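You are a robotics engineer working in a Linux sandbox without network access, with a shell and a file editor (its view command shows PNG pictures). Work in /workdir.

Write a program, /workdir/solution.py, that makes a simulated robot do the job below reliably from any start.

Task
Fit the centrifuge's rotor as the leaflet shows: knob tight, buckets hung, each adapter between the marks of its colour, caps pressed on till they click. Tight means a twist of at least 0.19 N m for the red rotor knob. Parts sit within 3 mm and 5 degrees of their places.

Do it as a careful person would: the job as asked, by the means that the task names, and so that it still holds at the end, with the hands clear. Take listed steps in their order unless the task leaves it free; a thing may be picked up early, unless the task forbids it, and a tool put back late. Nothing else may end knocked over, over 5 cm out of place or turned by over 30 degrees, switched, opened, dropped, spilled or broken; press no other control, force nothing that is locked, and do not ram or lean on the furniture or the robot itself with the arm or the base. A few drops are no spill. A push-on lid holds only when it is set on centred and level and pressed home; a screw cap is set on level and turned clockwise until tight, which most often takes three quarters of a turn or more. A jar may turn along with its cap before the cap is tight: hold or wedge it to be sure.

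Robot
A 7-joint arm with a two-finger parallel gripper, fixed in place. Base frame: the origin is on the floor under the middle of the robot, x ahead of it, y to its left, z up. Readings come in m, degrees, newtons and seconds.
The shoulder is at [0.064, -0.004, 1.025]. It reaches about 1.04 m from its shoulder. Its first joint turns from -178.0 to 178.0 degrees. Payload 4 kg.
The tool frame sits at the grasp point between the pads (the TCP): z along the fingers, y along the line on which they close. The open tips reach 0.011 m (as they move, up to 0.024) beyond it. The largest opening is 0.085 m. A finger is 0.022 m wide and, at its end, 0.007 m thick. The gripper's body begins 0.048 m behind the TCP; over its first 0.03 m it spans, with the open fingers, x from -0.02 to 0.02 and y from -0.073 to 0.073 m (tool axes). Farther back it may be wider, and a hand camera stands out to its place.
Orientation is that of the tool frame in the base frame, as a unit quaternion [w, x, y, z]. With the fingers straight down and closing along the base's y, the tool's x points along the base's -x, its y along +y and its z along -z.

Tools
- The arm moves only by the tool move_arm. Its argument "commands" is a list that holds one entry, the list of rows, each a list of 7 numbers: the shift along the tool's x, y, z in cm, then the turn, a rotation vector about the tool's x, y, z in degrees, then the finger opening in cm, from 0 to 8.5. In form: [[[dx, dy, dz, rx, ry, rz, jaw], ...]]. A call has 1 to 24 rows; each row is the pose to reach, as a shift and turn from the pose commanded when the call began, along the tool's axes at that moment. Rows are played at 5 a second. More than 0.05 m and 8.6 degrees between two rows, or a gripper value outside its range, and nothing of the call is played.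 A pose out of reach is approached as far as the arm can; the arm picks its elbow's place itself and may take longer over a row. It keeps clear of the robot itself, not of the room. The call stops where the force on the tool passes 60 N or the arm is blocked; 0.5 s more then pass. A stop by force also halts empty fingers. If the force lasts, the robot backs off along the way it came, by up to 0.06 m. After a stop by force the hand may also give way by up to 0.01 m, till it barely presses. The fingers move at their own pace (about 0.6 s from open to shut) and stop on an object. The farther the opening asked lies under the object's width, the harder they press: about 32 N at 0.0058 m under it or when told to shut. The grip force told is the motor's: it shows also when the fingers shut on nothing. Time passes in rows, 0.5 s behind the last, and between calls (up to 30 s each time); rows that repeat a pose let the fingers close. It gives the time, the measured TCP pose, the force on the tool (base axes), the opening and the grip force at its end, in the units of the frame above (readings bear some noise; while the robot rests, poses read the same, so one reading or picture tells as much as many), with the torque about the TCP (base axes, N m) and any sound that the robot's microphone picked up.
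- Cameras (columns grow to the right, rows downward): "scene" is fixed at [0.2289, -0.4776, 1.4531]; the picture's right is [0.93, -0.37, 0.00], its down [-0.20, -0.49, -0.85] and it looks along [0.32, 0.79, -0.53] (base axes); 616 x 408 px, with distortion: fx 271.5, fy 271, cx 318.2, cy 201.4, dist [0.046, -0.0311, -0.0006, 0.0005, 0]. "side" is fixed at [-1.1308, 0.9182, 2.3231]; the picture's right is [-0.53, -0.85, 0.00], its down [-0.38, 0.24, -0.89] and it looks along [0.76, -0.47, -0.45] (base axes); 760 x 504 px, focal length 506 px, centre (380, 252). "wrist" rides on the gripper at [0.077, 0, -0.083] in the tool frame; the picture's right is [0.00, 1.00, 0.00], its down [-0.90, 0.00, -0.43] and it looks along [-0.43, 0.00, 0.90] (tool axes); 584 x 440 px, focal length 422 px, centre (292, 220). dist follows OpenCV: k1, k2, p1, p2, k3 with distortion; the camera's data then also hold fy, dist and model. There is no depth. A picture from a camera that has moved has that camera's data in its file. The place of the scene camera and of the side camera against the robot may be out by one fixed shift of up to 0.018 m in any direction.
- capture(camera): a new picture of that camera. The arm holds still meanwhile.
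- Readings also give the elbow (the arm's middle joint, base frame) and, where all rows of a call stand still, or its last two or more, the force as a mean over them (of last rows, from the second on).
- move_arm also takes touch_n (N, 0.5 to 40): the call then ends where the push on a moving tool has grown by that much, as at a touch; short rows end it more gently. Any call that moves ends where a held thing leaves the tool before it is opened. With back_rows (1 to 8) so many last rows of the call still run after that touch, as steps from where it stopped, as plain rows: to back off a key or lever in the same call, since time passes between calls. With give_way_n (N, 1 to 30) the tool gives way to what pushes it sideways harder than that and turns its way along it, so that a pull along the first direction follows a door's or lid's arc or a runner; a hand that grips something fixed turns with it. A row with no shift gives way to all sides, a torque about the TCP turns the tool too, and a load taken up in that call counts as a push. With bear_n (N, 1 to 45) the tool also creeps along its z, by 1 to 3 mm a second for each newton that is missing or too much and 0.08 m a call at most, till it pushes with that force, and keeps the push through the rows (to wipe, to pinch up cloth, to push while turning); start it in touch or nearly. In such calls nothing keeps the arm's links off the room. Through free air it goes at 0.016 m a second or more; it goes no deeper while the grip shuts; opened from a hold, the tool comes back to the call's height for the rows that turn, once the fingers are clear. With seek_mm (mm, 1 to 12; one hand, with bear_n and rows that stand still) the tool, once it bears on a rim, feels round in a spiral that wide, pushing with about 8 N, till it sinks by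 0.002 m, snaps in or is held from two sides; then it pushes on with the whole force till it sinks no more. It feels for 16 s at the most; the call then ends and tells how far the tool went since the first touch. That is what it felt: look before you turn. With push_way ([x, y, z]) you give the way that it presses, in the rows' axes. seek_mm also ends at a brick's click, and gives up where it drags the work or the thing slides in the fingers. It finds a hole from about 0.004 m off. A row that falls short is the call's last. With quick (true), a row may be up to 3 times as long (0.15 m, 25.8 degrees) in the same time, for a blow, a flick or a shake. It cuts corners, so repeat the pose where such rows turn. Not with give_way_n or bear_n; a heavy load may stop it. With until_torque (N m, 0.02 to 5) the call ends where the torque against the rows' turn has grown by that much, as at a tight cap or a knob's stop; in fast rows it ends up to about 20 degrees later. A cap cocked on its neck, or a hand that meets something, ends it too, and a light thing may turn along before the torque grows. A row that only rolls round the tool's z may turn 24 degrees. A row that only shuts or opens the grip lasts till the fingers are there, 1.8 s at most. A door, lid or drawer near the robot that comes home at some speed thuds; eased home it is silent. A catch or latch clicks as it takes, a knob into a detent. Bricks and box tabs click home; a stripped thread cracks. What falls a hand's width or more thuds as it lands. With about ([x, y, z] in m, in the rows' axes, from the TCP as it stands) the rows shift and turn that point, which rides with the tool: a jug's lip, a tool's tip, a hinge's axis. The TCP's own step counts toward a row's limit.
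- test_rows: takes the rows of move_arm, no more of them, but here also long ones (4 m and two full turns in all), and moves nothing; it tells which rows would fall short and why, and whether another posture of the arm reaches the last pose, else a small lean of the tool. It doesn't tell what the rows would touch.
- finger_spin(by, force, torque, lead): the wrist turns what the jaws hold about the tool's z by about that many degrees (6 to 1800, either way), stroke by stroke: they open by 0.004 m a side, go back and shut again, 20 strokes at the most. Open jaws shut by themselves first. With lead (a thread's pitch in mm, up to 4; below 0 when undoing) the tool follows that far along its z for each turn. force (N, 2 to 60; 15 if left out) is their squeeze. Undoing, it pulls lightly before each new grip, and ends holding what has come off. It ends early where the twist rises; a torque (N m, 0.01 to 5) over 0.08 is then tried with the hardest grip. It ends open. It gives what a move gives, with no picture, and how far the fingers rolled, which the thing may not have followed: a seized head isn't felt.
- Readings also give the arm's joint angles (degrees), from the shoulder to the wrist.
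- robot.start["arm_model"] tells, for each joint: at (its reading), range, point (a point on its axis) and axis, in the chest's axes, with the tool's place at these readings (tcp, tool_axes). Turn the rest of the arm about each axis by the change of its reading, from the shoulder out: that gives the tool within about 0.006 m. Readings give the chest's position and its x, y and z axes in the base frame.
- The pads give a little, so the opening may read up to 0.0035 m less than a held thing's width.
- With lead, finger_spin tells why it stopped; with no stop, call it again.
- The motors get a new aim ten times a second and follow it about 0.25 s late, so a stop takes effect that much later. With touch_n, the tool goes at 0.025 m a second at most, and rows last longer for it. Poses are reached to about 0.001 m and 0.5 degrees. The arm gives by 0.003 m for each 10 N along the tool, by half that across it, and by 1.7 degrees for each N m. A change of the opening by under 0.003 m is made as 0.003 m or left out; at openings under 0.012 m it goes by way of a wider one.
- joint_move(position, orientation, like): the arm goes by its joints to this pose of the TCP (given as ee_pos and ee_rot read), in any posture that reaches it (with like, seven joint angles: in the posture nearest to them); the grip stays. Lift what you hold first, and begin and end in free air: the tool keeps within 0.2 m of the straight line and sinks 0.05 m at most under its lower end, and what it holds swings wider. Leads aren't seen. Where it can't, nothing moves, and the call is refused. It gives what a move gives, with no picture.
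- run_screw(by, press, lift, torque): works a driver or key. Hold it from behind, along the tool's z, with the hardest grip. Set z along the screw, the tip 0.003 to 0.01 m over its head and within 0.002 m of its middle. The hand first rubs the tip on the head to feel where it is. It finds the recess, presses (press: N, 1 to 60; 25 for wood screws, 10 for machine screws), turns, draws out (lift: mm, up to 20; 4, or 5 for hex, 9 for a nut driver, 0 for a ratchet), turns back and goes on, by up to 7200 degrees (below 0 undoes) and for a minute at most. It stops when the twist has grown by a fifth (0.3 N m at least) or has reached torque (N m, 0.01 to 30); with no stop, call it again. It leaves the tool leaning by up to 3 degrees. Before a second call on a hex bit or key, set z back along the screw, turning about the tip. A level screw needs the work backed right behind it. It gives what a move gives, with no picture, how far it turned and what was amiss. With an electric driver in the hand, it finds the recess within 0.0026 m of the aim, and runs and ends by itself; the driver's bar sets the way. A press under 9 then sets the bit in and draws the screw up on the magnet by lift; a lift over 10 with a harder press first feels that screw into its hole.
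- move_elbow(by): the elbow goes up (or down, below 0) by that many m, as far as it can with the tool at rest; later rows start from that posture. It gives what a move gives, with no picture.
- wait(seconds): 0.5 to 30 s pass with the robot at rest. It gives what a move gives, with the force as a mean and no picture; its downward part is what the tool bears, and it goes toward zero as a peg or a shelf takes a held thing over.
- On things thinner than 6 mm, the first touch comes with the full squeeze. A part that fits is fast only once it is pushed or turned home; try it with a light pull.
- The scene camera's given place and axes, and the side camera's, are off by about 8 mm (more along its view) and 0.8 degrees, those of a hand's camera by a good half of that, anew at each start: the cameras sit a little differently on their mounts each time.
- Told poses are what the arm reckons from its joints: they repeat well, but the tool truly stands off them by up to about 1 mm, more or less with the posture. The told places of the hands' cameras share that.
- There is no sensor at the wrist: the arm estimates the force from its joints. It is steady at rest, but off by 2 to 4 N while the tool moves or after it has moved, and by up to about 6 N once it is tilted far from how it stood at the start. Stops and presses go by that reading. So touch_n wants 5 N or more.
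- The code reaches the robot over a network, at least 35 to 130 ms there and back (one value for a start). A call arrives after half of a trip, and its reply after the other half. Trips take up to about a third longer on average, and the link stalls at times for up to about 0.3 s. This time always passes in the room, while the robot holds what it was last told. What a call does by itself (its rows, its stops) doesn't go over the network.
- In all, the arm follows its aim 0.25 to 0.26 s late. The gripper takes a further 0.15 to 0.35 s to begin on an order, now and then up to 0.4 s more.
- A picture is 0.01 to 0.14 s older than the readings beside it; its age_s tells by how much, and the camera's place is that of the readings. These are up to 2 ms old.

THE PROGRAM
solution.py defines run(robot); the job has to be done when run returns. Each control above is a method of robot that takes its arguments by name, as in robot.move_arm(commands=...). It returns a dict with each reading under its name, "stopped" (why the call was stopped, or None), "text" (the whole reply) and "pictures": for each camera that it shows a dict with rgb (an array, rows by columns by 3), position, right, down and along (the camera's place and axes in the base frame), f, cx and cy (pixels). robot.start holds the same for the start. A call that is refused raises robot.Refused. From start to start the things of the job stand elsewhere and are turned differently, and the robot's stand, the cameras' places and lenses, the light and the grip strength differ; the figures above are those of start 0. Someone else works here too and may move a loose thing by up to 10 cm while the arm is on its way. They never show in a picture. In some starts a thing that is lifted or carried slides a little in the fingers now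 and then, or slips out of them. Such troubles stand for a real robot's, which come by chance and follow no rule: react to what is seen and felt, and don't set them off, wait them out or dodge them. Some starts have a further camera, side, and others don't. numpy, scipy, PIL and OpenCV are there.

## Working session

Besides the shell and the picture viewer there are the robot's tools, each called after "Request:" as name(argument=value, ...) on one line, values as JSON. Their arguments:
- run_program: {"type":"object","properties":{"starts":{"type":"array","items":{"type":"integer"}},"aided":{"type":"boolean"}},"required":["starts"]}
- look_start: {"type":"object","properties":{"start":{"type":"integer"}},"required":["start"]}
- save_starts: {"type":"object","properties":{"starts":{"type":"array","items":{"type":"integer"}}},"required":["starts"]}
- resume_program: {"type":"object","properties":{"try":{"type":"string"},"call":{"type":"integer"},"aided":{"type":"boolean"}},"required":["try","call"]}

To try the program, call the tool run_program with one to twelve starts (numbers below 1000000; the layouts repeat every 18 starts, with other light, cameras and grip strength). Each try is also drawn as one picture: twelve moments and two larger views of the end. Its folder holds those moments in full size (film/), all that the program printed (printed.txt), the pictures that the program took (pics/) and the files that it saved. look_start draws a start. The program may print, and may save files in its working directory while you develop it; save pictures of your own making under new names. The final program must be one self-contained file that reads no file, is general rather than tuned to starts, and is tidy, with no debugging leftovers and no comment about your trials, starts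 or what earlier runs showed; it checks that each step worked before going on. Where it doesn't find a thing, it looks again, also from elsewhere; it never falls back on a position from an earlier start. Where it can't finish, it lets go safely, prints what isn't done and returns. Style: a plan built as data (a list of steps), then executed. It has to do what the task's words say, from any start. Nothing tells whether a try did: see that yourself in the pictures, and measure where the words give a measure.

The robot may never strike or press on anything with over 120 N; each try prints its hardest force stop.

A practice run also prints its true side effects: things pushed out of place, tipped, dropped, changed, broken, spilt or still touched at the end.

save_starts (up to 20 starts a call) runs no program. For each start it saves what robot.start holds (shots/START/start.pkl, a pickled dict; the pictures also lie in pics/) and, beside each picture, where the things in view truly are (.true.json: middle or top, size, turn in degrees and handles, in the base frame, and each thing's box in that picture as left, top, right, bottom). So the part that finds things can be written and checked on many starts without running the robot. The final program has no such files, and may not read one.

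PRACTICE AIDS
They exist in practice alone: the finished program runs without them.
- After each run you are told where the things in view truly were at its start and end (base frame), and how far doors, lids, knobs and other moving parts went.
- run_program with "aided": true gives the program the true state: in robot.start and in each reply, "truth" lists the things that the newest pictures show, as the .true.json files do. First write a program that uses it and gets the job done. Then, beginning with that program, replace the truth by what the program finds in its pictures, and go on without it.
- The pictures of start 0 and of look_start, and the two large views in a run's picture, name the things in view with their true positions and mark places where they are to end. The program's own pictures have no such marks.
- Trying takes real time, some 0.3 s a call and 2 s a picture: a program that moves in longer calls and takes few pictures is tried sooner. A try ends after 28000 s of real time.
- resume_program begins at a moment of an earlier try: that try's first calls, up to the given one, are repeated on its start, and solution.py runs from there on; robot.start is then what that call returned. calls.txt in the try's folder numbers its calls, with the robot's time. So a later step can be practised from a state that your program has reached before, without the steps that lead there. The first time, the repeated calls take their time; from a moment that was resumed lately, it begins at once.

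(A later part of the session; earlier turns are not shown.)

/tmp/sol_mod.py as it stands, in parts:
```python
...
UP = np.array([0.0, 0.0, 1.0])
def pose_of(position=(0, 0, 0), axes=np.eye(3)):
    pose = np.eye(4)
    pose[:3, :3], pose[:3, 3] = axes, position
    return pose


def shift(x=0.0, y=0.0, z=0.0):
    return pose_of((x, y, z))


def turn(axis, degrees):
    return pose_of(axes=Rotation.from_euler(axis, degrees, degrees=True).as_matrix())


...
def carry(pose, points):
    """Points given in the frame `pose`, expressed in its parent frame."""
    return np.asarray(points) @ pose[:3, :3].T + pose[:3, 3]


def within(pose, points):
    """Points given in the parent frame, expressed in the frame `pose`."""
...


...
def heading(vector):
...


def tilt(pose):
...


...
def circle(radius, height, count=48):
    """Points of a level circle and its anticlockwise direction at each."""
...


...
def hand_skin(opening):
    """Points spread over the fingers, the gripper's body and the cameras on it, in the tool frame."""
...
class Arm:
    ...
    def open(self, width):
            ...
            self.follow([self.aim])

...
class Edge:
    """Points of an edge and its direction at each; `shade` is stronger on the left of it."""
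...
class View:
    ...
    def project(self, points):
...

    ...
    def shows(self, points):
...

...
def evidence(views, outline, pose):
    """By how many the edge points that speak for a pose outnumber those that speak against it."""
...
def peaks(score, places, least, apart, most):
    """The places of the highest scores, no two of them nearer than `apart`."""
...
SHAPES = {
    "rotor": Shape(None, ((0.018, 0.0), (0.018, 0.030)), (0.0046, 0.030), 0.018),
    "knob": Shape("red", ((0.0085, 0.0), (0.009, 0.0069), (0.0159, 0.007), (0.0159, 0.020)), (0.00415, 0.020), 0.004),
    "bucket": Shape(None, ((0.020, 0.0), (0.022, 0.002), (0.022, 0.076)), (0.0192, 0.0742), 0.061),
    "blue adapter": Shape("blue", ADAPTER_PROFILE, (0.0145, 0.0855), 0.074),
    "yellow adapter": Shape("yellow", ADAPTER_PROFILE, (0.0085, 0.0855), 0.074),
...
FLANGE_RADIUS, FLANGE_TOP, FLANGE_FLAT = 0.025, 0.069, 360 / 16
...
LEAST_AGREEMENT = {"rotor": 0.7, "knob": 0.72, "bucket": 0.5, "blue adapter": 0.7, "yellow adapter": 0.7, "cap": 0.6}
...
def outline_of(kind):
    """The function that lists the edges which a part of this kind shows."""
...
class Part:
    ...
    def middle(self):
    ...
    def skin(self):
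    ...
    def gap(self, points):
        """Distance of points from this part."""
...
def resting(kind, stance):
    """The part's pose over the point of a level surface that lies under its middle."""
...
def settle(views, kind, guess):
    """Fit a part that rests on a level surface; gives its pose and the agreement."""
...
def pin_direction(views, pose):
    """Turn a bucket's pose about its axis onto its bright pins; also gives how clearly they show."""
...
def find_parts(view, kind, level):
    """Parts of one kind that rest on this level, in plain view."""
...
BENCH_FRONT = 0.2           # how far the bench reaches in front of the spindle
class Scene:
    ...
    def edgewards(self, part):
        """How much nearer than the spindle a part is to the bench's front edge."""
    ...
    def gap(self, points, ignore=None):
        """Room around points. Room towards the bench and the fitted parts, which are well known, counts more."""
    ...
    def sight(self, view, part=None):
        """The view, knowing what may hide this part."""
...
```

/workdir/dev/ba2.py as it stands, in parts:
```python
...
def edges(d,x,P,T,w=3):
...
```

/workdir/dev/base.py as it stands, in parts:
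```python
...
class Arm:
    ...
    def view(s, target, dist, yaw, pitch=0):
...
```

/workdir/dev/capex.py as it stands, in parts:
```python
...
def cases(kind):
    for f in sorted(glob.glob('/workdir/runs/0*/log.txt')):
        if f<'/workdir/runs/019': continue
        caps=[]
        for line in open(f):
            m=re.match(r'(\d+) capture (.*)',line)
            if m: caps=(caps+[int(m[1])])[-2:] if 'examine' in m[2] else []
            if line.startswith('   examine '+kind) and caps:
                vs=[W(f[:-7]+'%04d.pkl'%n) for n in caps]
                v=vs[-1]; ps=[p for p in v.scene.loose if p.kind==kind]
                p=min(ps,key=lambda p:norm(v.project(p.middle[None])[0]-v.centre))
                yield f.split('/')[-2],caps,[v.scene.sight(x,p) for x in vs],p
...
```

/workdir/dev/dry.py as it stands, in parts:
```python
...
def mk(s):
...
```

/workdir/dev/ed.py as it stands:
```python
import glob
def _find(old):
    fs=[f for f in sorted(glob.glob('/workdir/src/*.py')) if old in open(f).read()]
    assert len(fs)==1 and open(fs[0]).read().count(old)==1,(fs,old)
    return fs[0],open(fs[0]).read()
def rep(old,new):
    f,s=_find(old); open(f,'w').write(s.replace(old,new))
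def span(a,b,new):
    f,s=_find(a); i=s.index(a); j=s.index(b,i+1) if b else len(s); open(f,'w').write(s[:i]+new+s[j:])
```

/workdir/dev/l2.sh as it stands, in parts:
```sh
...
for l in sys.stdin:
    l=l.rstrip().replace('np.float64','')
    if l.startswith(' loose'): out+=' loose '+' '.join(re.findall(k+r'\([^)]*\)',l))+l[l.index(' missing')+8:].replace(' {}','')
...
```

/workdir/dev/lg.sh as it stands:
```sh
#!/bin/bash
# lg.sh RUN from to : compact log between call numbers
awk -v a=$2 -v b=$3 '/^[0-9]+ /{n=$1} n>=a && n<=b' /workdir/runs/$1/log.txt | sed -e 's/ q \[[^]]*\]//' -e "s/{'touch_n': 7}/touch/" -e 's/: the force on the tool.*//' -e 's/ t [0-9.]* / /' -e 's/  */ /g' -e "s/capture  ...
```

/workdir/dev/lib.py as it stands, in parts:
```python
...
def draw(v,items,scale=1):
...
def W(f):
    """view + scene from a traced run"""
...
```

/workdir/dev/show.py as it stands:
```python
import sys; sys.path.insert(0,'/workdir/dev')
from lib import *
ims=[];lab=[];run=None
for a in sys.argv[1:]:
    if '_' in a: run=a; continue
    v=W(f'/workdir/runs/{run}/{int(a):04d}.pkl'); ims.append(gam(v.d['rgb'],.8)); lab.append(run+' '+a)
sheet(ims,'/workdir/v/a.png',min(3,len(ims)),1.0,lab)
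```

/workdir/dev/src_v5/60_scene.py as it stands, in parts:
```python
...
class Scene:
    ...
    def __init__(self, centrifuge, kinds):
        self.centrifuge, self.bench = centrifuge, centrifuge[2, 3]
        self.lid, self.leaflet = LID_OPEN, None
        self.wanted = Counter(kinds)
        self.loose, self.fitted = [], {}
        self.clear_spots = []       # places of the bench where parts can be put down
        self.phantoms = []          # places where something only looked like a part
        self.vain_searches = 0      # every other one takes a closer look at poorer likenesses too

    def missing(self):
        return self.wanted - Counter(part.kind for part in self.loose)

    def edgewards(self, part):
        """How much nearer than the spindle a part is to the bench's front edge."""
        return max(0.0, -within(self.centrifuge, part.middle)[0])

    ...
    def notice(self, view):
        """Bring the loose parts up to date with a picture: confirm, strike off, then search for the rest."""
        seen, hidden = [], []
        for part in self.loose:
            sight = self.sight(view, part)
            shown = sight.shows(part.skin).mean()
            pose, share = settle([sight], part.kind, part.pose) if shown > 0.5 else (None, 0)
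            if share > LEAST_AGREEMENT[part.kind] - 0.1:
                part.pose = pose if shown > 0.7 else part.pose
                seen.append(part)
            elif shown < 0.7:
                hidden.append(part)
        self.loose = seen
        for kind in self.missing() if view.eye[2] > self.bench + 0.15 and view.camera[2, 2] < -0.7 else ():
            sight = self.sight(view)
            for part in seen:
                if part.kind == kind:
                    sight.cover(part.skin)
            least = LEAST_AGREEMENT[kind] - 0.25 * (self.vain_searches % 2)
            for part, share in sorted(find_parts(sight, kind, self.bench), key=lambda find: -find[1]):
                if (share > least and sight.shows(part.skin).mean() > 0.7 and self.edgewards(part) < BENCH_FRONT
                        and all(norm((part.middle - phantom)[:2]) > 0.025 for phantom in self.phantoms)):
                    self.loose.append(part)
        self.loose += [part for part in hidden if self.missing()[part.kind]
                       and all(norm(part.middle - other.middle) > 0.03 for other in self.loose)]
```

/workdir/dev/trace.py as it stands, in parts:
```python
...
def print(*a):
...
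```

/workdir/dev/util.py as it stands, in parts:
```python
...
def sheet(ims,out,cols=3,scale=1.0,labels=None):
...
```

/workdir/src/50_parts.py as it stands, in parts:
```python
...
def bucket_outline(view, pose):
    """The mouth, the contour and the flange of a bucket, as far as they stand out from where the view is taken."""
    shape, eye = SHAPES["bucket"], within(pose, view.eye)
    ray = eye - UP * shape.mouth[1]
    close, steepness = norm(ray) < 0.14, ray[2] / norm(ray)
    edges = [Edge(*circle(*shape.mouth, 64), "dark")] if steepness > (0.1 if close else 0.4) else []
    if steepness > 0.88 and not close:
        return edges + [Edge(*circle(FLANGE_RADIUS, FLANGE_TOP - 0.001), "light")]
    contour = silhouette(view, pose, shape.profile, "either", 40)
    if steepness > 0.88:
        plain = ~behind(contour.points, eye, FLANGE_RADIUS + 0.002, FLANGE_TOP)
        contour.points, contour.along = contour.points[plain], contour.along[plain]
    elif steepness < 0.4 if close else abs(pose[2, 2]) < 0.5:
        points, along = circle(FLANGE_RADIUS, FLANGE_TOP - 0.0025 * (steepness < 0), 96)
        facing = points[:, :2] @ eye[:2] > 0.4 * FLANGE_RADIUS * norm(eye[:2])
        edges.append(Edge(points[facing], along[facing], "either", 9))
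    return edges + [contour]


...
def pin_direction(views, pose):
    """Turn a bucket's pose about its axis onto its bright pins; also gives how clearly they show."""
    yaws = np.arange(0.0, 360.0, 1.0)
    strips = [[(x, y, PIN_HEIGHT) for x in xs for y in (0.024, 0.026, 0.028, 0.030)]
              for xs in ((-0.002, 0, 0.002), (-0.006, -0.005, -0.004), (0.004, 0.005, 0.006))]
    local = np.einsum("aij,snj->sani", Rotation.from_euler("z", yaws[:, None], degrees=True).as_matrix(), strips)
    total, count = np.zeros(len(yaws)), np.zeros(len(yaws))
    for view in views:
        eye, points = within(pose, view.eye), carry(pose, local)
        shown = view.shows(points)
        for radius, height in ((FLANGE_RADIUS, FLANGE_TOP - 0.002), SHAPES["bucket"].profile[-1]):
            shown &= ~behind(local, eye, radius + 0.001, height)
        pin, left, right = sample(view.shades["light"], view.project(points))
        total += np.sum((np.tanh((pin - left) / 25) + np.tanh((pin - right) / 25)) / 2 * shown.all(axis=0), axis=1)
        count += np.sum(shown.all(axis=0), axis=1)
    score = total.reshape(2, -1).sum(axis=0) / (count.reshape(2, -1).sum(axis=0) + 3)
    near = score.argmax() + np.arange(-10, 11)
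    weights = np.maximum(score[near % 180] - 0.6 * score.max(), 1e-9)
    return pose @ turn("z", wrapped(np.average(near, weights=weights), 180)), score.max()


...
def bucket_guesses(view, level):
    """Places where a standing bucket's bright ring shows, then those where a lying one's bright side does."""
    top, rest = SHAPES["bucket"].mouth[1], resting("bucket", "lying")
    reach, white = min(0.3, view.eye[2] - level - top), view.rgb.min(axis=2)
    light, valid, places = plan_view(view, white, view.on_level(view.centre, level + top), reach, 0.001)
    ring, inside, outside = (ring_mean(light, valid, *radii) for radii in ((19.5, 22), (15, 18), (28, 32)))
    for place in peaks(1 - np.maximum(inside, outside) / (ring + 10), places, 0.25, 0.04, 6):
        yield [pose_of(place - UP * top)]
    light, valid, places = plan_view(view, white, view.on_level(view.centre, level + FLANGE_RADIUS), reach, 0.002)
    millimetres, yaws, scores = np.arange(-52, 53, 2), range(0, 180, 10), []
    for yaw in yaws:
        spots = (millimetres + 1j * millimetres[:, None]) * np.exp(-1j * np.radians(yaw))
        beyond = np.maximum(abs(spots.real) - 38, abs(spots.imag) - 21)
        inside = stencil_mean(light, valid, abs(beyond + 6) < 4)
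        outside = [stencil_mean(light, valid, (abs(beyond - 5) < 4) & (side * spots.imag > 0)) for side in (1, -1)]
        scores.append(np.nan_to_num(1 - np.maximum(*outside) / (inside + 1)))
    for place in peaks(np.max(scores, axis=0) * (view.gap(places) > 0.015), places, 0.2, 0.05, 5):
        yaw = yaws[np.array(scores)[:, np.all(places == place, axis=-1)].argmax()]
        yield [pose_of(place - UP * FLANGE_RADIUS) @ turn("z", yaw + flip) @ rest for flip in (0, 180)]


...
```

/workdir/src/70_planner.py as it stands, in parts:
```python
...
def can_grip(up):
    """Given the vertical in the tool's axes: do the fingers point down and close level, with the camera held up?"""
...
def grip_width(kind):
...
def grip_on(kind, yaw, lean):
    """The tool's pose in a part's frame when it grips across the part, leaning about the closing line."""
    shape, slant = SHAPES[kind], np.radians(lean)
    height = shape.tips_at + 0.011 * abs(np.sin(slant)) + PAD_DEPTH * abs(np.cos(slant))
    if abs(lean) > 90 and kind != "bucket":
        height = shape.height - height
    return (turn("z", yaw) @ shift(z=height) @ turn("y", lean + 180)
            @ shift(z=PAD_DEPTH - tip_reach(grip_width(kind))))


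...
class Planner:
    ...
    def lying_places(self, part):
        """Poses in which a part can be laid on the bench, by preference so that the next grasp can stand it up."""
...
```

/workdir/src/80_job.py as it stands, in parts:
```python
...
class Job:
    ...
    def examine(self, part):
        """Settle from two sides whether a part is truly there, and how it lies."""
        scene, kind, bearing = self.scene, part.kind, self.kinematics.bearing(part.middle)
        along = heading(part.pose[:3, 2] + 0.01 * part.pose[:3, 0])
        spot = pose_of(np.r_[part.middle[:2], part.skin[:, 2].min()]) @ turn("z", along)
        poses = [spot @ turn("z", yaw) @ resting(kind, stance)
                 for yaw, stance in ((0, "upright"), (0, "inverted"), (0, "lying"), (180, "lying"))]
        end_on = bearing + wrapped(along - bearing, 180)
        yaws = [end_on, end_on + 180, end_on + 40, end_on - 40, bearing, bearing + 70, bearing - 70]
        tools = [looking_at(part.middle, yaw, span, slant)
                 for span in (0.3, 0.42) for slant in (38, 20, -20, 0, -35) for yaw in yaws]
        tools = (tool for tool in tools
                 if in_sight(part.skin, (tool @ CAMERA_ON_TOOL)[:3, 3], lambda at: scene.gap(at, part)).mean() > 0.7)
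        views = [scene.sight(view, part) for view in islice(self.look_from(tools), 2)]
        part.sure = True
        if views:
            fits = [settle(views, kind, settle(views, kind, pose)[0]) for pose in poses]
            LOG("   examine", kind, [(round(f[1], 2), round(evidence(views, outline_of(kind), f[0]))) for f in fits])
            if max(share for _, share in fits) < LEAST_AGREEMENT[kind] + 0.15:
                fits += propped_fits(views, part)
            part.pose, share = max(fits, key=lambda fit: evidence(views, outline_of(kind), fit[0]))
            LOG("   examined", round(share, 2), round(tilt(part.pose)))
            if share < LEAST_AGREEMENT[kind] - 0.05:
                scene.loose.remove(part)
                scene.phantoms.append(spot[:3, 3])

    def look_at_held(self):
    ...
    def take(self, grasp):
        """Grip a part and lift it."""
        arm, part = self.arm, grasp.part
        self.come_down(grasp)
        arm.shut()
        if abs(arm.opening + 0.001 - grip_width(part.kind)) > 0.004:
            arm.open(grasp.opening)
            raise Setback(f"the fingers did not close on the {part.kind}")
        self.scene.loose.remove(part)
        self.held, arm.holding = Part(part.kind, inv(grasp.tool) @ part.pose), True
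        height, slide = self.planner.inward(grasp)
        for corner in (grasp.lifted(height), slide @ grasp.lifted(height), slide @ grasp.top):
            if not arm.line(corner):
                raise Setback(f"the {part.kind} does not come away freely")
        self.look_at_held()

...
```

```bash
cd /workdir && grep -h "capture" runs/031_start13/log.txt | awk '$1>215 && $1<242' | tr '\n' ' '; echo; dev/lg.sh 031_start13 205 236 200 | grep "loose\|PRINT\|wait" | sed 's/blu([^)]*)//g; s/yel([^)]*)//g'; echo; dev/lg.sh 031_start10 305 380 200 | grep "loose\|PRINT\|wait\|exam" | sed 's/blu([^)]*)//g; s/yel([^)]*)//g; s/np.float64//g' | uniq | head -30; python dev/show.py 031_start4 826 031_start13 293 296 031_start10 345 355 359
```

```text
220 capture ['regroup', 'look_around', 'look_from'] 222 capture ['regroup', 'look_around', 'look_from'] 224 capture ['regroup', 'look_around', 'look_from'] 226 capture ['regroup', 'look_around', 'look_from'] 228 capture ['regroup', 'look_around', 'look_from'] 230 capture ['regroup', 'look_around', 'look_from'] 232 capture ['regroup', 'look_around', 'look_from'] 234 capture ['regroup', 'look_around', 'look_from'] 237 capture ['regroup', 'look_around', 'look_from'] 239 capture ['regroup', 'look_around', 'look_from'] 
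 loose buc(-34,-169) buc(-132,-169) cap(120,-223) cap(-142,-372) buc(-151,-291) cap(62,-341) cap(87,-422)     missing {}
 loose buc(-34,-169) buc(-134,-169) cap(120,-223) cap(-142,-372) buc(-151,-291) cap(62,-341) cap(87,-422)     missing {}
 loose buc(-35,-168) buc(-134,-169) cap(120,-223) cap(-142,-372) buc(-151,-291) cap(62,-341) cap(87,-422)     missing {}
217 wait {'seconds': 1.0} [0.6047, 0.1801, 0.9922] F [0.9, 1.1, -3.0] M -0.12 w 0.0853 
PRINT hang bucket 2: DROP
 loose buc(-133,-170) cap(118,-230) cap(-141,-373) buc(-151,-291) cap(62,-343) cap(87,-422)     missing {'bucket': 1}
 loose     buc(-133,-170) cap(118,-230) cap(-141,-373) buc(-151,-291) cap(62,-343) cap(87,-422) missing {'bucket': 1}
 loose cap(117,-230) cap(-141,-373) cap(62,-342) cap(87,-422)     buc(-133,-170) buc(-151,-291) missing {'bucket': 1}
 loose     cap(117,-230) cap(-141,-373) cap(62,-342) cap(87,-422) buc(-133,-170) buc(-151,-291) missing {'bucket': 1}
 loose cap(-141,-374) cap(62,-343) cap(87,-422) buc(-133,-170) buc(-151,-292)     cap(117,-230) missing {'bucket': 1}
 loose   cap(-141,-374) cap(62,-343) cap(87,-422) buc(-133,-170) buc(-151,-292)   cap(117,-230) missing {'bucket': 1}
 loose cap(-141,-372) cap(62,-342) cap(87,-422) buc(-133,-169) buc(-151,-292) cap(117,-230)     missing {'bucket': 1}
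 loose   cap(-141,-372) cap(62,-342) cap(87,-422) buc(-133,-169) buc(-151,-292) cap(117,-230)   missing {'bucket': 1}

 loose buc(-121,-277) cap(-84,-366) cap(213,-155) cap(118,-281) cap(96,-379)     missing {}
 loose buc(-121,-276) cap(-84,-366) cap(213,-155) cap(118,-281) cap(96,-379)     missing {}
315 wait {'seconds': 1.0} [0.6815, 0.0359, 0.9403] F [0.2, 2.0, 2.1] M -0.13 w 0.0851 
PRINT hang bucket 4: DROP
 loose cap(-84,-365) cap(213,-154) cap(118,-281) cap(96,-378)     missing {'bucket': 1}
 loose     cap(-84,-365) cap(213,-154) cap(118,-281) cap(96,-378) missing {'bucket': 1}
 loose cap(-84,-365) cap(213,-155) cap(118,-281) cap(95,-379)     missing {'bucket': 1}
 loose     cap(-84,-365) cap(213,-155) cap(118,-281) cap(95,-379) missing {'bucket': 1}
 loose cap(-83,-364)     cap(213,-155) cap(118,-281) cap(95,-379) missing {'bucket': 1}
 loose  cap(-83,-364)    cap(213,-155) cap(118,-281) cap(95,-379) missing {'bucket': 1}
 loose cap(-83,-364) cap(118,-280) cap(96,-378)     cap(213,-155) missing {'bucket': 1}
 loose   cap(-83,-364) cap(118,-280) cap(96,-378)   cap(213,-155) missing {'bucket': 1}
 loose cap(117,-281) cap(95,-379) cap(213,-155)   cap(-83,-364)   missing {'bucket': 1}
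PRINT hang bucket 4: the part was not found
 loose     buc(131,241 t87) cap(117,-281) cap(95,-379) cap(213,-155) cap(-83,-364) missing {}
 examine bucket [((-0.03), -108), ((0.09), -21), ((0.17), -49), ((0.08), -84)]
 examined 0.22 153
 loose     cap(117,-281) cap(95,-379) cap(213,-155) cap(-83,-364) missing {'bucket': 1}
 loose cap(118,-281) cap(96,-378) cap(214,-154) cap(-84,-365) buc(-156,-139 t87) buc(-24,-189 t87)     missing {}
 examine bucket [((-0.1), -135), ((-0.06), -45), ((0.02), -153), ((0.06), -76)]
 examined 0.21 140
 examine bucket [((-0.07), -134), ((-0.05), -48), ((0.13), -155), ((0.16), -76)]
 examined 0.37 39
 loose  cap(118,-281) cap(96,-378) cap(214,-154) cap(-84,-365)    missing {'bucket': 1}
 loose cap(118,-281) cap(95,-378) cap(213,-154) cap(-84,-365)     missing {'bucket': 1}
 loose   cap(118,-281) cap(95,-378) cap(213,-154) cap(-84,-365)   missing {'bucket': 1}
 loose cap(95,-378) cap(-83,-364)   cap(118,-281) cap(213,-154)   missing {'bucket': 1}
 loose cap(95,-378) cap(-84,-364) cap(118,-280)   cap(213,-154)   missing {'bucket': 1}
 loose cap(95,-379) cap(117,-281) cap(213,-155) buc(416,-300 t87) cap(-84,-364)     missing {}
PRINT hang bucket 4: the part cannot be got at
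```

View /workdir/v/a.png

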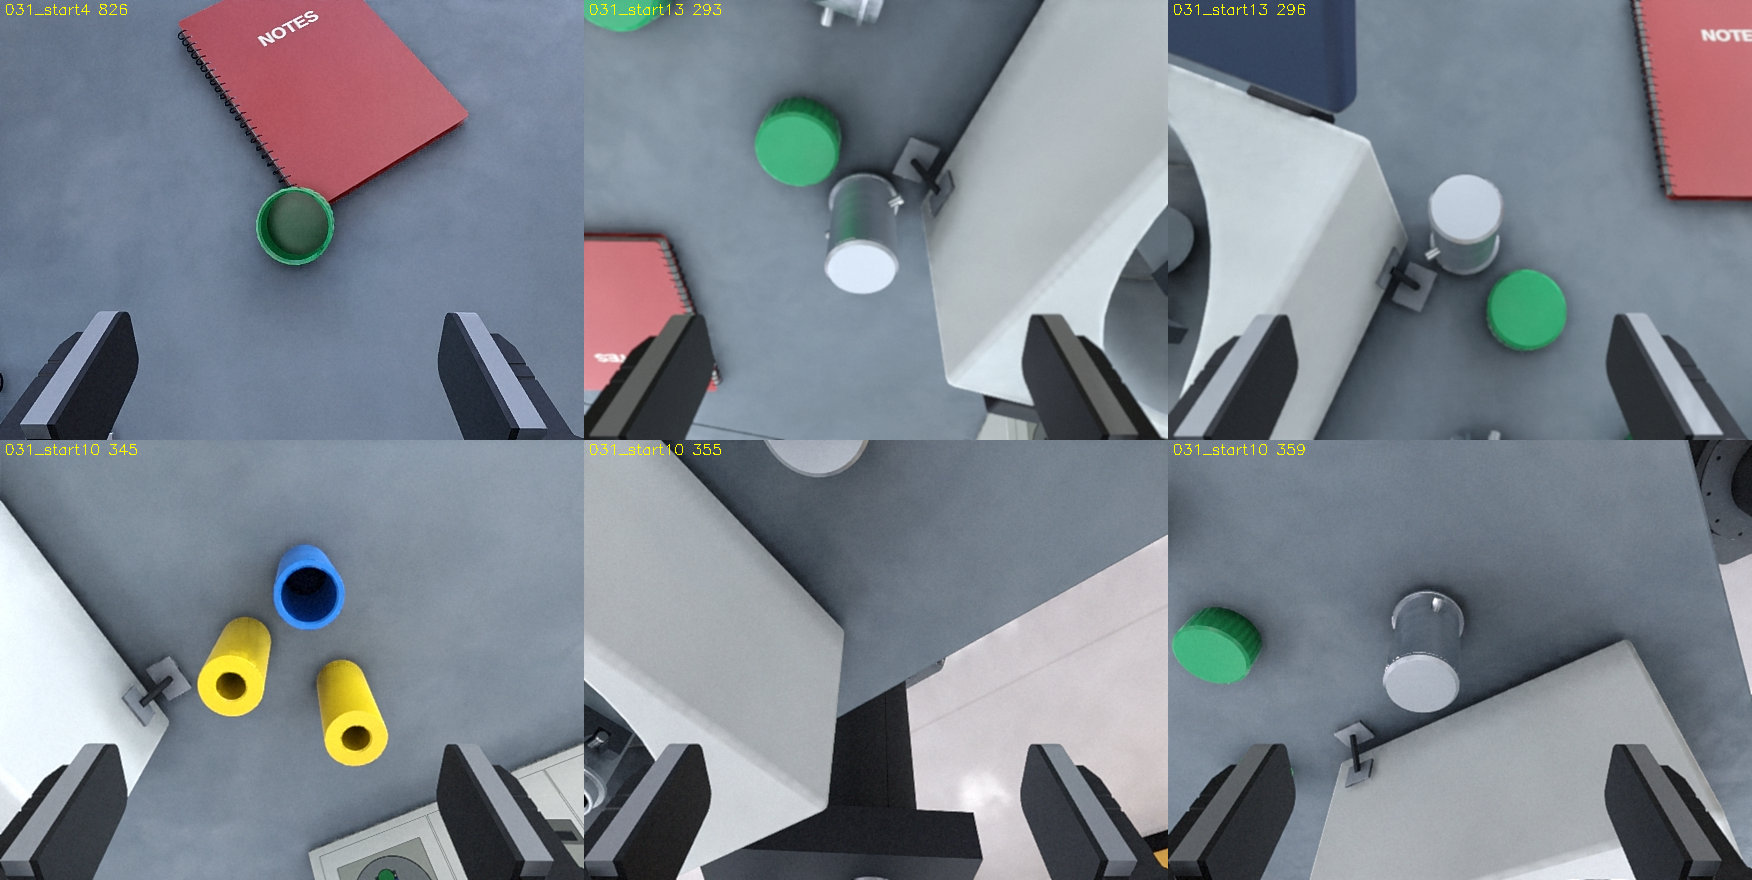

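```bash
cd /workdir && python - <<'E'
import sys; sys.path.insert(0,'dev')
from ed import *
rep('''    """The mouth, the contour and the flange of a bucket, as far as they stand out from where the view is taken."""''','''    """The ends, the contour and the flange of a bucket, as far as they stand out from where the view is taken."""''')
rep('''    if steepness > 0.88 and not close:
        return edges''','''    if steepness < -0.6 and not close:
        edges.append(Edge(*circle(shape.radius - 0.0005, 0.0015, 64), "either", 9))
    if steepness > 0.88 and not close:
        return edges''')
rep('''    """Places where a standing bucket's bright ring shows, then those where a lying one's bright side does."""''','''    """Places where a standing bucket's bright rim or bottom shows, then those where a lying one's side does."""''')
rep('''        yield [pose_of(place - UP * top)]
''','''        yield [pose_of(place - UP * top)]
    for place in peaks((1 - outside / (inside + 1)) * (view.gap(places) > 0.015), places, 0.25, 0.04, 3):
        yield [pose_of(place - UP * top) @ resting("bucket", "inverted")]
''')
rep('''        for radius, height in ((FLANGE_RADIUS, FLANGE_TOP - 0.002), SHAPES["bucket"].profile[-1]):''','''        for radius, height in ((FLANGE_RADIUS, FLANGE_TOP - 0.002), *SHAPES["bucket"].profile[1:]):''')
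rep('''        self.vain_searches = 0      # every other one takes a closer look at poorer likenesses too

''','''        self.vain_searches = 0

    @property
    def lenient(self):
        """Every other vain search is followed by one that takes a closer look at poorer likenesses too."""
        return self.vain_searches % 2 == 1

''')
rep('''0.25 * (self.vain_searches % 2)''','''0.25 * self.lenient''')
rep('''        part.sure = True
        if views:''','''        part.sure, real = True, not scene.lenient
        if views:''')
rep('''            if share < LEAST_AGREEMENT[kind] - 0.05:
                scene.loose.remove(part)
                scene.phantoms.append(spot[:3, 3])
''','''            real = share > LEAST_AGREEMENT[kind] - 0.05
        if not real:
            scene.loose.remove(part)
            scene.phantoms.append(spot[:3, 3])
''')
E
cat > /tmp/t8.py <<'E'
import sys; sys.path.insert(0,'/workdir/dev')
from capex import *
ims=[]
for run,ns in(('031_start13',(220,224,228,232,239,293,296)),('031_start10',range(316,360))):
  for n in ns:
    try: v=W(f'/workdir/runs/{run}/{n:04d}.pkl')
    except FileNotFoundError: continue
    sc=v.scene; s=sc.sight(v)
    for p in sc.loose:
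        if p.kind=='bucket' and not p.sure: sc.loose.remove(p)
    tr=[np.array(t['centre']) for t in v.d['truth'] if t['name']=='rotor bucket' and t['tilt']>150]
    f=[(p,sh) for p,sh in find_parts(s,'bucket',sc.bench) if tilt(p.pose)>150]
    print(run,n,[(within(sc.centrifuge,t)[:2]*1000).round() for t in tr],[((within(sc.centrifuge,p.middle)[:2]*1000).round().tolist(),round(float(sh),2),round(float(pin_direction([s],p.pose)[1]),2)) for p,sh in f])
    for p,sh in f:
        if sh>.3:
            im=draw(s,[(outline_of('bucket'),p.pose)],3); ims.append(cv2.getRectSubPix(im,(420,420),tuple(map(float,v.project(p.middle[None])[0]*3))))
sheet(ims[:8],'/workdir/v/a.png',4,1.0,['']*8)
E
OMP_NUM_THREADS=1 python /tmp/t8.py
```

```text
031_start13 220 [array([ 148., -172.])] [([149.0, -174.0], 0.88, 0.61), ([48.0, -18.0], -0.09, 0.17), ([-51.0, -38.0], 0.1, 0.42)]
031_start13 224 [array([ 148., -172.])] [([148.0, -173.0], 0.7, 0.66), ([52.0, 26.0], 0.02, 0.32), ([181.0, -94.0], -0.08, 0.15)]
031_start13 228 [] [([-368.0, -149.0], 0.35, 0.37), ([-47.0, 14.0], 0.16, 0.27), ([-278.0, -130.0], -0.02, 0.06)]
031_start13 232 [array([ 148., -172.])] [([120.0, -212.0], 0.38, 0.18), ([-246.0, -282.0], 0.02, 0.11)]
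031_start13 239 [] [([-293.0, 160.0], 0.03, 0.24), ([12.0, 53.0], -0.13, 0.29), ([-42.0, 54.0], 0.07, 0.4)]
031_start13 293 [array([ 148., -172.])] [([148.0, -173.0], 0.61, 0.36), ([202.0, -299.0], -0.04, 0.27), ([56.0, -195.0], -0.1, 0.07)]
031_start13 296 [array([ 148., -172.])] [([148.0, -174.0], 0.64, 0.79), ([40.0, -86.0], -0.15, 0.1), ([150.0, 26.0], -0.15, 0.1)]
031_start10 318 [] [([-19.0, -219.0], 0.7, 0.82), ([-11.0, -34.0], -0.15, 0.23), ([-74.0, -79.0], -0.11, 0.18)]
031_start10 320 [] [([-34.0, 8.0], 0.04, 0.56), ([118.0, 258.0], 0.21, 0.64), ([-193.0, 146.0], 0.16, 0.4)]
031_start10 322 [] [([-19.0, -219.0], 0.77, 0.77), ([6.0, -35.0], -0.13, 0.17), ([181.0, -96.0], -0.04, 0.22)]
031_start10 324 [] [([310.0, 364.0], 0.12, 0.18), ([34.0, -8.0], -0.15, 0.22), ([306.0, 278.0], 0.06, 0.27)]
031_start10 326 [] [([-20.0, -218.0], 0.72, 0.76), ([-52.0, 28.0], -0.15, 0.32), ([-368.0, -107.0], 0.32, 0.33)]
031_start10 328 [] [([-319.0, 92.0], 0.14, 0.31), ([35.0, 2.0], -0.13, 0.14), ([59.0, 43.0], 0.09, 0.54)]
031_start10 330 [] [([-19.0, -218.0], 0.8, 0.76)]
031_start10 332 [] [([123.0, 264.0], -0.01, 0.15), ([294.0, 482.0], 0.08, 0.08), ([298.0, 555.0], 0.14, 0.18)]
031_start10 336 [] [([361.0, -327.0], 0.06, 0.04)]
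031_start10 338 [] [([-20.0, -218.0], 0.63, 0.48), ([45.0, -38.0], 0.0, 0.59), ([45.0, 40.0], 0.0, 0.53)]
031_start10 340 [] [([115.0, 254.0], 0.14, 0.7), ([-12.0, 33.0], -0.15, 0.24), ([-193.0, 145.0], 0.2, 0.35)]
031_start10 342 [] [([151.0, 242.0], -0.03, 0.15), ([76.0, 242.0], 0.1, 0.4), ([143.0, 283.0], -0.14, 0.26)]
031_start10 345 [] [([117.0, 256.0], 0.08, 0.67), ([-5.0, 149.0], -0.03, 0.12), ([268.0, 215.0], 0.14, 0.08)]
031_start10 348 [] [([310.0, 363.0], 0.09, 0.19), ([306.0, 278.0], 0.04, 0.31), ([38.0, -8.0], -0.13, 0.17)]
031_start10 350 [] [([-19.0, -218.0], 0.73, 0.72), ([-11.0, -34.0], -0.15, 0.26), ([-75.0, -84.0], 0.04, 0.11)]
031_start10 353 [] [([-18.0, -218.0], 0.48, 0.38), ([-38.0, -45.0], -0.15, 0.3), ([-150.0, 28.0], -0.08, 0.21)]
031_start10 355 [] [([-257.0, -132.0], 0.12, 0.14), ([-321.0, -147.0], -0.05, 0.09), ([-198.0, -40.0], 0.15, 0.14)]
031_start10 357 [] [([-19.0, -220.0], 0.75, 0.53), ([-182.0, -256.0], -0.04, 0.21), ([-185.0, -208.0], 0.0, 0.41)]
031_start10 359 [] [([-20.0, -218.0], 0.68, 0.48), ([-112.0, -167.0], -0.01, 0.09), ([-176.0, -186.0], -0.09, 0.13)]
```

View /workdir/v/a.png

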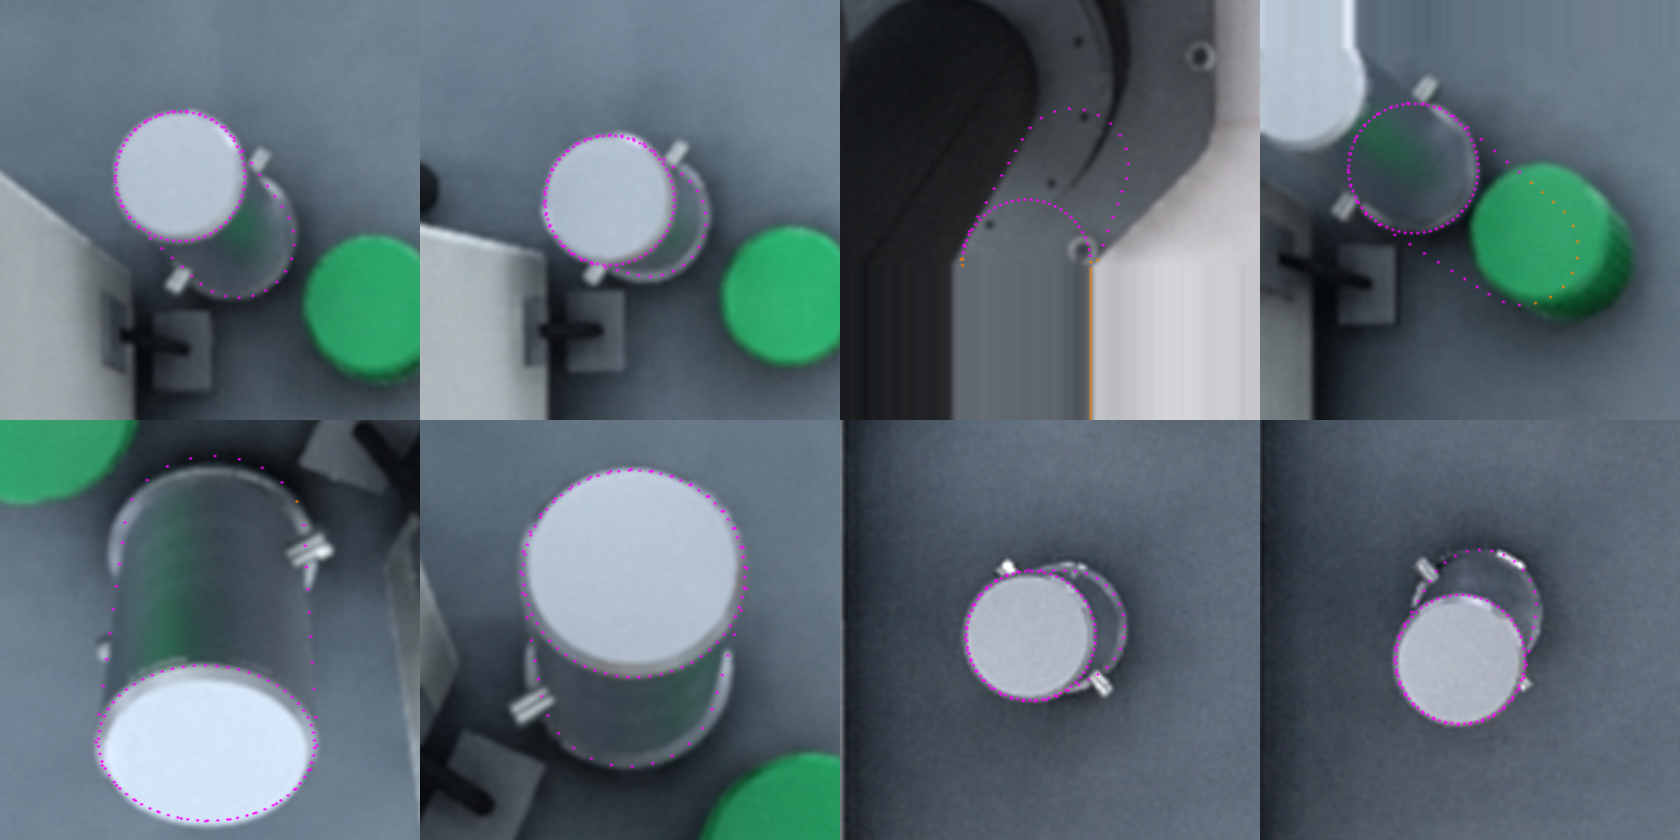

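```bash
cd /workdir && cat > dev/surv.py <<'E'
"""regression: inverted-bucket scores in the ordinary survey pictures, and examine decisions"""
import sys; sys.path.insert(0,'/workdir/dev')
from capex import *
top=[]
for f in sorted(glob.glob('/workdir/runs/02[4-8]*/log.txt')):
    for n in re.findall(r"^(\d+) capture \['survey', 'look_around'",open(f).read(),re.M)[:3]:
        v=W(f[:-7]+'%04d.pkl'%int(n)); sc=v.scene; sc.loose=[]; s=sc.sight(v)
        top+=[(round(float(sh),2),f.split('/')[-2],n) for p,sh in find_parts(s,'bucket',sc.bench) if tilt(p.pose)>150 and s.shows(p.skin).mean()>.7 and sc.edgewards(p)<BENCH_FRONT]
print(len(top),sorted(top)[-8:])
kind='bucket'
for run,caps,views,part in cases(kind):
    along = heading(part.pose[:3, 2] + 0.01 * part.pose[:3, 0])
    spot = pose_of(np.r_[part.middle[:2], part.skin[:, 2].min()]) @ turn("z", along)
    poses = [spot @ turn("z", yaw) @ resting(kind, stance) for yaw, stance in ((0, "upright"), (0, "inverted"), (0, "lying"), (180, "lying"))]
    fits = [settle(views, kind, settle(views, kind, pose)[0]) for pose in poses]
    pose,share=max(fits,key=lambda f:evidence(views,outline_of(kind),f[0]))
    tr=[t['tilt'] for t in views[0].d['truth'] or [] if norm(np.array(t['centre'])-part.middle)<.02]
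    print(run[9:],round(tilt(part.pose)),'>',round(tilt(pose)),round(share,2),tr,end=' | ')
E
export OMP_NUM_THREADS=1; (timeout 570 python dev/surv.py > /tmp/o1 2>&1 & sleep 3; timeout 560 python dev/mc.py bucket inverted 1 > /tmp/o2 2>&1; wait); cat /tmp/o1 /tmp/o2
```

```text
309 [(0.62, '028_start101', '26'), (0.63, '026_start66', '24'), (0.63, '027_start80', '26'), (0.63, '028_start97', '26'), (0.64, '026_start75', '26'), (0.64, '027_start81', '26'), (0.65, '024_start57', '26'), (0.67, '026_start72', '26')]
18 0 > 0 0.63 [0] | 22 0 > 0 0.78 [0] | 23 0 > 0 0.81 [0] | 23 90 > 0 -0.07 [] | 23 90 > 87 0.62 [87] | 23 90 > 87 0.64 [87] | 23 90 > 88 0.63 [87] | 23 90 > 88 0.25 [64] | 23 90 > 88 0.61 [87] | 23 90 > 88 0.62 [87] | 23 90 > 88 0.62 [87] | 32 90 > 87 0.1 [] | 32 90 > 87 0.37 [87] | 32 90 > 88 0.63 [87] | 32 90 > 88 0.82 [87] | 32 90 > 87 0.37 [87] | 32 90 > 87 0.1 [] | 32 90 > 87 0.11 [] | 32 90 > 88 0.89 [87] | 32 90 > 88 0.77 [87] | 34 90 > 0 0.03 [] | 37 87 > 88 0.79 [87] | 37 88 > 88 0.73 [87] | 37 87 > 88 0.6 [87] | 37 87 > 88 0.7 [87] | 37 87 > 88 0.72 [87] | 37 0 > 0 0.59 [0] | 37 88 > 88 0.69 [87] | 37 87 > 88 0.67 [87] | 37 87 > 88 0.86 [87] | 39 88 > 88 0.86 [87] | 44 88 > 87 0.15 [] | 44 87 > 88 0.13 [] | 44 88 > 87 0.13 [] | 44 88 > 180 -0.05 [] | 44 88 > 88 0.13 [] | 44 88 > 87 0.15 [] | 45 88 > 88 0.73 [87] | 45 0 > 0 0.67 [0] | 51 88 > 88 0.74 [87] | 51 0 > 0 0.79 [0] | 53 88 > 88 0.44 [] | 53 87 > 88 0.71 [] | 53 88 > 88 0.65 [] | 64 0 > 0 0.81 [] | 76 0 > 0 0.82 [] | 81 0 > 0 0.84 [] | 84 88 > 88 0.74 [] | 86 0 > 0 0.84 [] | 101 0 > 0 0.82 [] | 95 0 > 0 0.88 [] | 97 0 > 0 0.77 [] | 13 87 > 88 0.89 [87] | 13 0 > 0 0.72 [0] | 13 88 > 88 0.64 [87] | 13 87 > 88 0.64 [87] | 16 88 > 88 0.72 [87] | 16 0 > 0 0.65 [0] | 16 87 > 88 0.81 [87] | 9 0 > 0 0.8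 [0] | 9 0 > 0 0.8 [0] | 9 88 > 88 0.61 [87] | 9 88 > 88 0.7 [87] | 9 88 > 88 0.92 [87] | 9 88 > 88 0.8 [87] | 9 87 > 88 0.61 [87] | 1 88 > 88 0.65 [87] | 10 0 > 0 0.84 [0] | 10 88 > 87 0.17 [] | 10 87 > 88 0.04 [] | 10 88 > 87 0.13 [] | 13 88 > 88 0.45 [87] | 13 87 > 180 0.58 [180] | 13 88 > 88 0.76 [87] | 2 88 > 88 0.64 [87] | 2 88 > 88 0.67 [87] | 2 0 > 0 0.65 [0] | 4 0 > 0 0.76 [0] | 4 87 > 88 0.64 [87] | 4 0 > 0 0.65 [0] | 7 88 > 87 0.45 [87] | 7 87 > 0 -0.06 [] | 7 0 > 0 0.87 [] | 7 88 > 88 0.1 [] | 7 0 > 0 0.79 [] | 0 0 FAIL [ -1. -24.] the part cannot be got at
1 0 FAIL [  1. -28.] the part cannot be got at
2 0 FAIL [-15. -20.] the part cannot be got at
3 0 FAIL [-14. -18.] the part cannot be got at
4 0 FAIL [ -1. -27.] the part cannot be got at
5 0 FAIL [ -7. -18.] the part cannot be got at
6 0 FAIL [-17. -30.] the part cannot be got at
7 0 FAIL [-12. -20.] the part cannot be got at
8 0 FAIL [ -9. -17.] the part cannot be got at
9 0 FAIL [ -4. -23.] the part cannot be got at
10 0 FAIL [-13. -18.] the part cannot be got at
11 0 FAIL [-12. -25.] the part cannot be got at
12 0 FAIL [ -9. -18.] the part cannot be got at
13 0 FAIL [-10. -22.] the part cannot be got at
14 0 FAIL [ -7. -17.] the part cannot be got at
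15 0 FAIL [  3. -23.] the part cannot be got at
16 0 FAIL [-14. -30.] the part cannot be got at
17 0 FAIL [-10. -20.] the part cannot be got at
bucket inverted 18 ok/moves/time [0.   0.   7.32]
```

```bash
cd /workdir && cat > /tmp/t9.py <<'E'
import sys; sys.path.insert(0,'/workdir/dev')
from mc import *
ims=[]
for run,n in(('028_start101',26),('026_start66',24),('027_start80',26),('026_start72',26)):
    v=W(f'/workdir/runs/{run}/{n:04d}.pkl'); sc=v.scene; sc.loose=[]; s=sc.sight(v)
    for p,sh in find_parts(s,'bucket',sc.bench):
        if sh>.5 and tilt(p.pose)>150:
            im=draw(s,[(outline_of('bucket'),p.pose)],3); ims.append(cv2.getRectSubPix(im,(360,360),tuple(map(float,v.project(p.middle[None])[0]*3))))
sheet(ims[:5],'/workdir/v/a.png',5,1.0,['']*8)
j=mk(1); sc,P=j.scene,j.planner; sc.loose=[p for p in sc.loose if p.kind!='bucket']
part=Part('bucket',sc.centrifuge@shift(-.05,-.28)@resting('bucket','inverted')); sc.loose.append(part)
goals=P.lying_places(part); print(len(goals))
for lean in(140,135,130,125,120,-140,-135,-130,-125,-120):
    t=part.pose@grip_on('bucket',90,lean); print(lean,can_grip(t[2,:3]),part.gap(carry(t,hand_skin(.066))).min().round(4),carry(t,hand_skin(.066))[:,2].min()-sc.bench)
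E
OMP_NUM_THREADS=1 python /tmp/t9.py
```

```text
3240
140 True 0.0029 -0.008623663264421322
135 False 0.008 -0.00930913636729569
130 False 0.008 -0.016955756242915343
125 False 0.008 -0.028565488521722138
120 False 0.0081 -0.0398436611273173
-140 True 0.0029 -0.008623663264421322
-135 True 0.008 -0.00930913636729569
-130 True 0.008 -0.009809602264157169
-125 True 0.008 -0.010121252107340828
-120 True 0.0081 -0.01024171405336094
```

View /workdir/v/a.png

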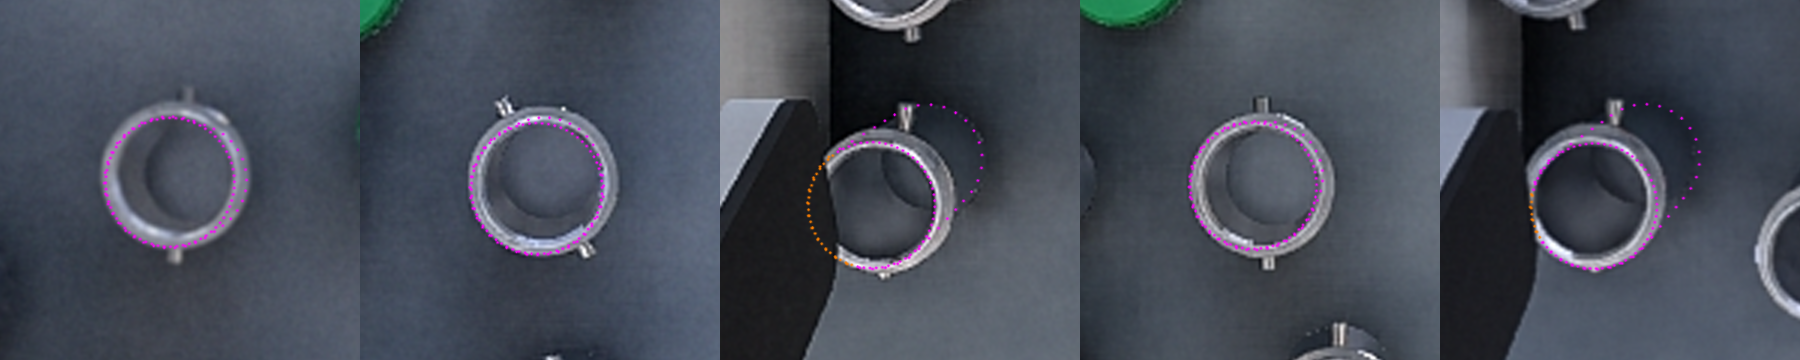

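```bash
cd /workdir && python - <<'E'
import sys; sys.path.insert(0,'dev')
from ed import *
rep('''    if steepness < -0.6 and not close:
        edges.append(Edge(*circle(shape.radius - 0.0005, 0.0015, 64), "either", 9))''','''    if steepness < -0.5 and pose[2, 2] < -0.7:
        edges.append(Edge(*circle(shape.radius - 0.0005, 0.0015, 64), "light", 9))''')
rep('''    for place in peaks((1 - outside / (inside + 1)) * (view.gap(places) > 0.015), places, 0.25, 0.04, 3):''','''    plain = (inside > 0.95 * ring) & (view.gap(places) > 0.015)
    for place in peaks((1 - outside / (inside + 1)) * plain, places, 0.25, 0.04, 3):''')
rep('''    if abs(lean) > 90 and kind != "bucket":''','''    if abs(lean) > (115 if kind == "bucket" else 90):''')
rep('''        if abs(arm.opening + 0.001 - grip_width(part.kind)) > 0.004:''','''        if not 2 * SHAPES[part.kind].radius - 0.005 < arm.opening < grip_width(part.kind) + 0.003:''')
E
ls dev; export OMP_NUM_THREADS=1; (timeout 570 python dev/surv.py 2>&1 | head -1 > /tmp/o1  & sleep 3; (python /tmp/t8.py | sed 's/array//g' | cut -c1-100; timeout 500 python dev/mc.py bucket inverted 1) > /tmp/o2 2>&1; wait); cat /tmp/o1 /tmp/o2
```

```text
ba.py
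ba2.py
base.py
build.sh
cal.py
cal2.py
cal3.py
capex.py
dry.py
e1.py
e2.py
e3.py
e4.py
e5.py
e6.py
ed.py
final.sh
fp.py
fuzz.py
h5.py
h6.py
h7.py
h8.py
h9.py
held2.py
held3.py
held4.py
l2.sh
lay.py
layouts.pkl
lb.py
lg.sh
lib.py
losecap.py
mc.py
meas.py
meas2.py
meas3.py
meas4.py
monkey.py
off.py
one.sh
pins.py
reach.py
show.py
slips.py
src_v1
src_v2
src_v3
src_v4
src_v5
state.py
sum.sh
surv.py
trace.py
util.py
x0.npy
yaw.py
301 [(0.47, '028_start89', '26'), (0.48, '024_start53', '26'), (0.49, '028_start93', '26'), (0.5, '026_start75', '26'), (0.5, '027_start80', '26'), (0.5, '028_start101', '26'), (0.52, '028_start94', '26'), (0.58, '027_start83', '26')]
Traceback (most recent call last):
  File "/tmp/t8.py", line 17, in <module>
    sheet(ims[:8],'/workdir/v/a.png',4,1.0,['']*8)
    ~~~~~^^^^^^^^^^^^^^^^^^^^^^^^^^^^^^^^^^^^^^^^^
  File "/workdir/dev/util.py", line 6, in sheet
    h=max(i.shape[0] for i in ims); w=max(i.shape[1] for i in ims)
ValueError: max() iterable argument is empty
031_start13 220 [([ 148., -172.])] [([149.0, -174.0], 0.26, 0.59), ([48.0, -20.0], -0.11, 0.11), ([-
031_start13 224 [([ 148., -172.])] [([148.0, -174.0], 0.25, 0.5), ([55.0, 24.0], -0.04, 0.31), ([182
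031_start13 228 [] [([-369.0, -149.0], 0.28, 0.35), ([-49.0, 13.0], -0.03, 0.21), ([-281.0, -127.0],
031_start13 232 [([ 148., -172.])] [([123.0, -209.0], 0.02, 0.21), ([-241.0, -284.0], -0.1, 0.15)]
031_start13 239 [] [([-291.0, 159.0], -0.0, 0.23), ([10.0, 52.0], -0.02, 0.26), ([-44.0, 56.0], 0.04
031_start13 293 [([ 148., -172.])] [([150.0, -172.0], 0.27, 0.42), ([203.0, -299.0], -0.11, 0.22), (
031_start13 296 [([ 148., -172.])] [([147.0, -174.0], 0.21, 0.79), ([40.0, -86.0], -0.15, 0.1), ([15
031_start10 318 [] [([-19.0, -220.0], 0.3, 0.71), ([-11.0, -34.0], -0.15, 0.23), ([-71.0, -74.0], -0
031_start10 320 [] [([-34.0, 8.0], 0.0, 0.56), ([117.0, 251.0], 0.14, 0.75), ([-185.0, 151.0], 0.04,
031_start10 322 [] [([-18.0, -219.0], 0.26, 0.76), ([6.0, -35.0], -0.13, 0.17), ([182.0, -93.0], -0.
031_start10 324 [] [([310.0, 364.0], -0.04, 0.2), ([34.0, -8.0], -0.15, 0.22), ([309.0, 275.0], -0.0
031_start10 326 [] [([-21.0, -217.0], 0.24, 0.75), ([-52.0, 29.0], -0.15, 0.31), ([-370.0, -107.0], 
031_start10 328 [] [([-322.0, 93.0], 0.17, 0.33), ([35.0, 2.0], -0.13, 0.14), ([58.0, 45.0], 0.02, 0
031_start10 330 [] [([-20.0, -217.0], 0.23, 0.76)]
031_start10 332 [] [([123.0, 264.0], -0.01, 0.15), ([295.0, 489.0], -0.1, 0.09), ([293.0, 557.0], -0
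031_start10 336 [] [([360.0, -323.0], -0.04, 0.04)]
031_start10 338 [] [([-20.0, -218.0], 0.26, 0.52), ([45.0, -38.0], 0.0, 0.59), ([45.0, 40.0], 0.0, 0
031_start10 340 [] [([116.0, 252.0], 0.15, 0.75), ([-12.0, 33.0], -0.15, 0.24), ([-185.0, 150.0], 0.
031_start10 342 [] [([151.0, 242.0], -0.01, 0.15), ([82.0, 245.0], 0.06, 0.53), ([143.0, 283.0], -0.
031_start10 345 [] [([117.0, 256.0], 0.08, 0.67), ([-3.0, 152.0], -0.1, 0.17), ([269.0, 213.0], -0.0
031_start10 348 [] [([312.0, 362.0], -0.04, 0.27), ([310.0, 275.0], -0.03, 0.16), ([38.0, -8.0], -0.
031_start10 350 [] [([-19.0, -219.0], 0.26, 0.64), ([-11.0, -34.0], -0.15, 0.26), ([-75.0, -78.0], -
031_start10 353 [] [([-18.0, -218.0], 0.05, 0.3), ([-38.0, -45.0], -0.15, 0.3), ([-153.0, 27.0], -0.
031_start10 355 [] [([-257.0, -132.0], -0.01, 0.14), ([-320.0, -144.0], -0.13, 0.08), ([-198.0, -40.
031_start10 357 [] [([-19.0, -218.0], 0.27, 0.54), ([-178.0, -250.0], -0.13, 0.2), ([-185.0, -208.0]
031_start10 359 [] [([-19.0, -217.0], 0.26, 0.77), ([-112.0, -163.0], -0.11, 0.09), ([-175.0, -190.0
bucket inverted 18 ok/moves/time [ 1.    3.11 13.41]
```

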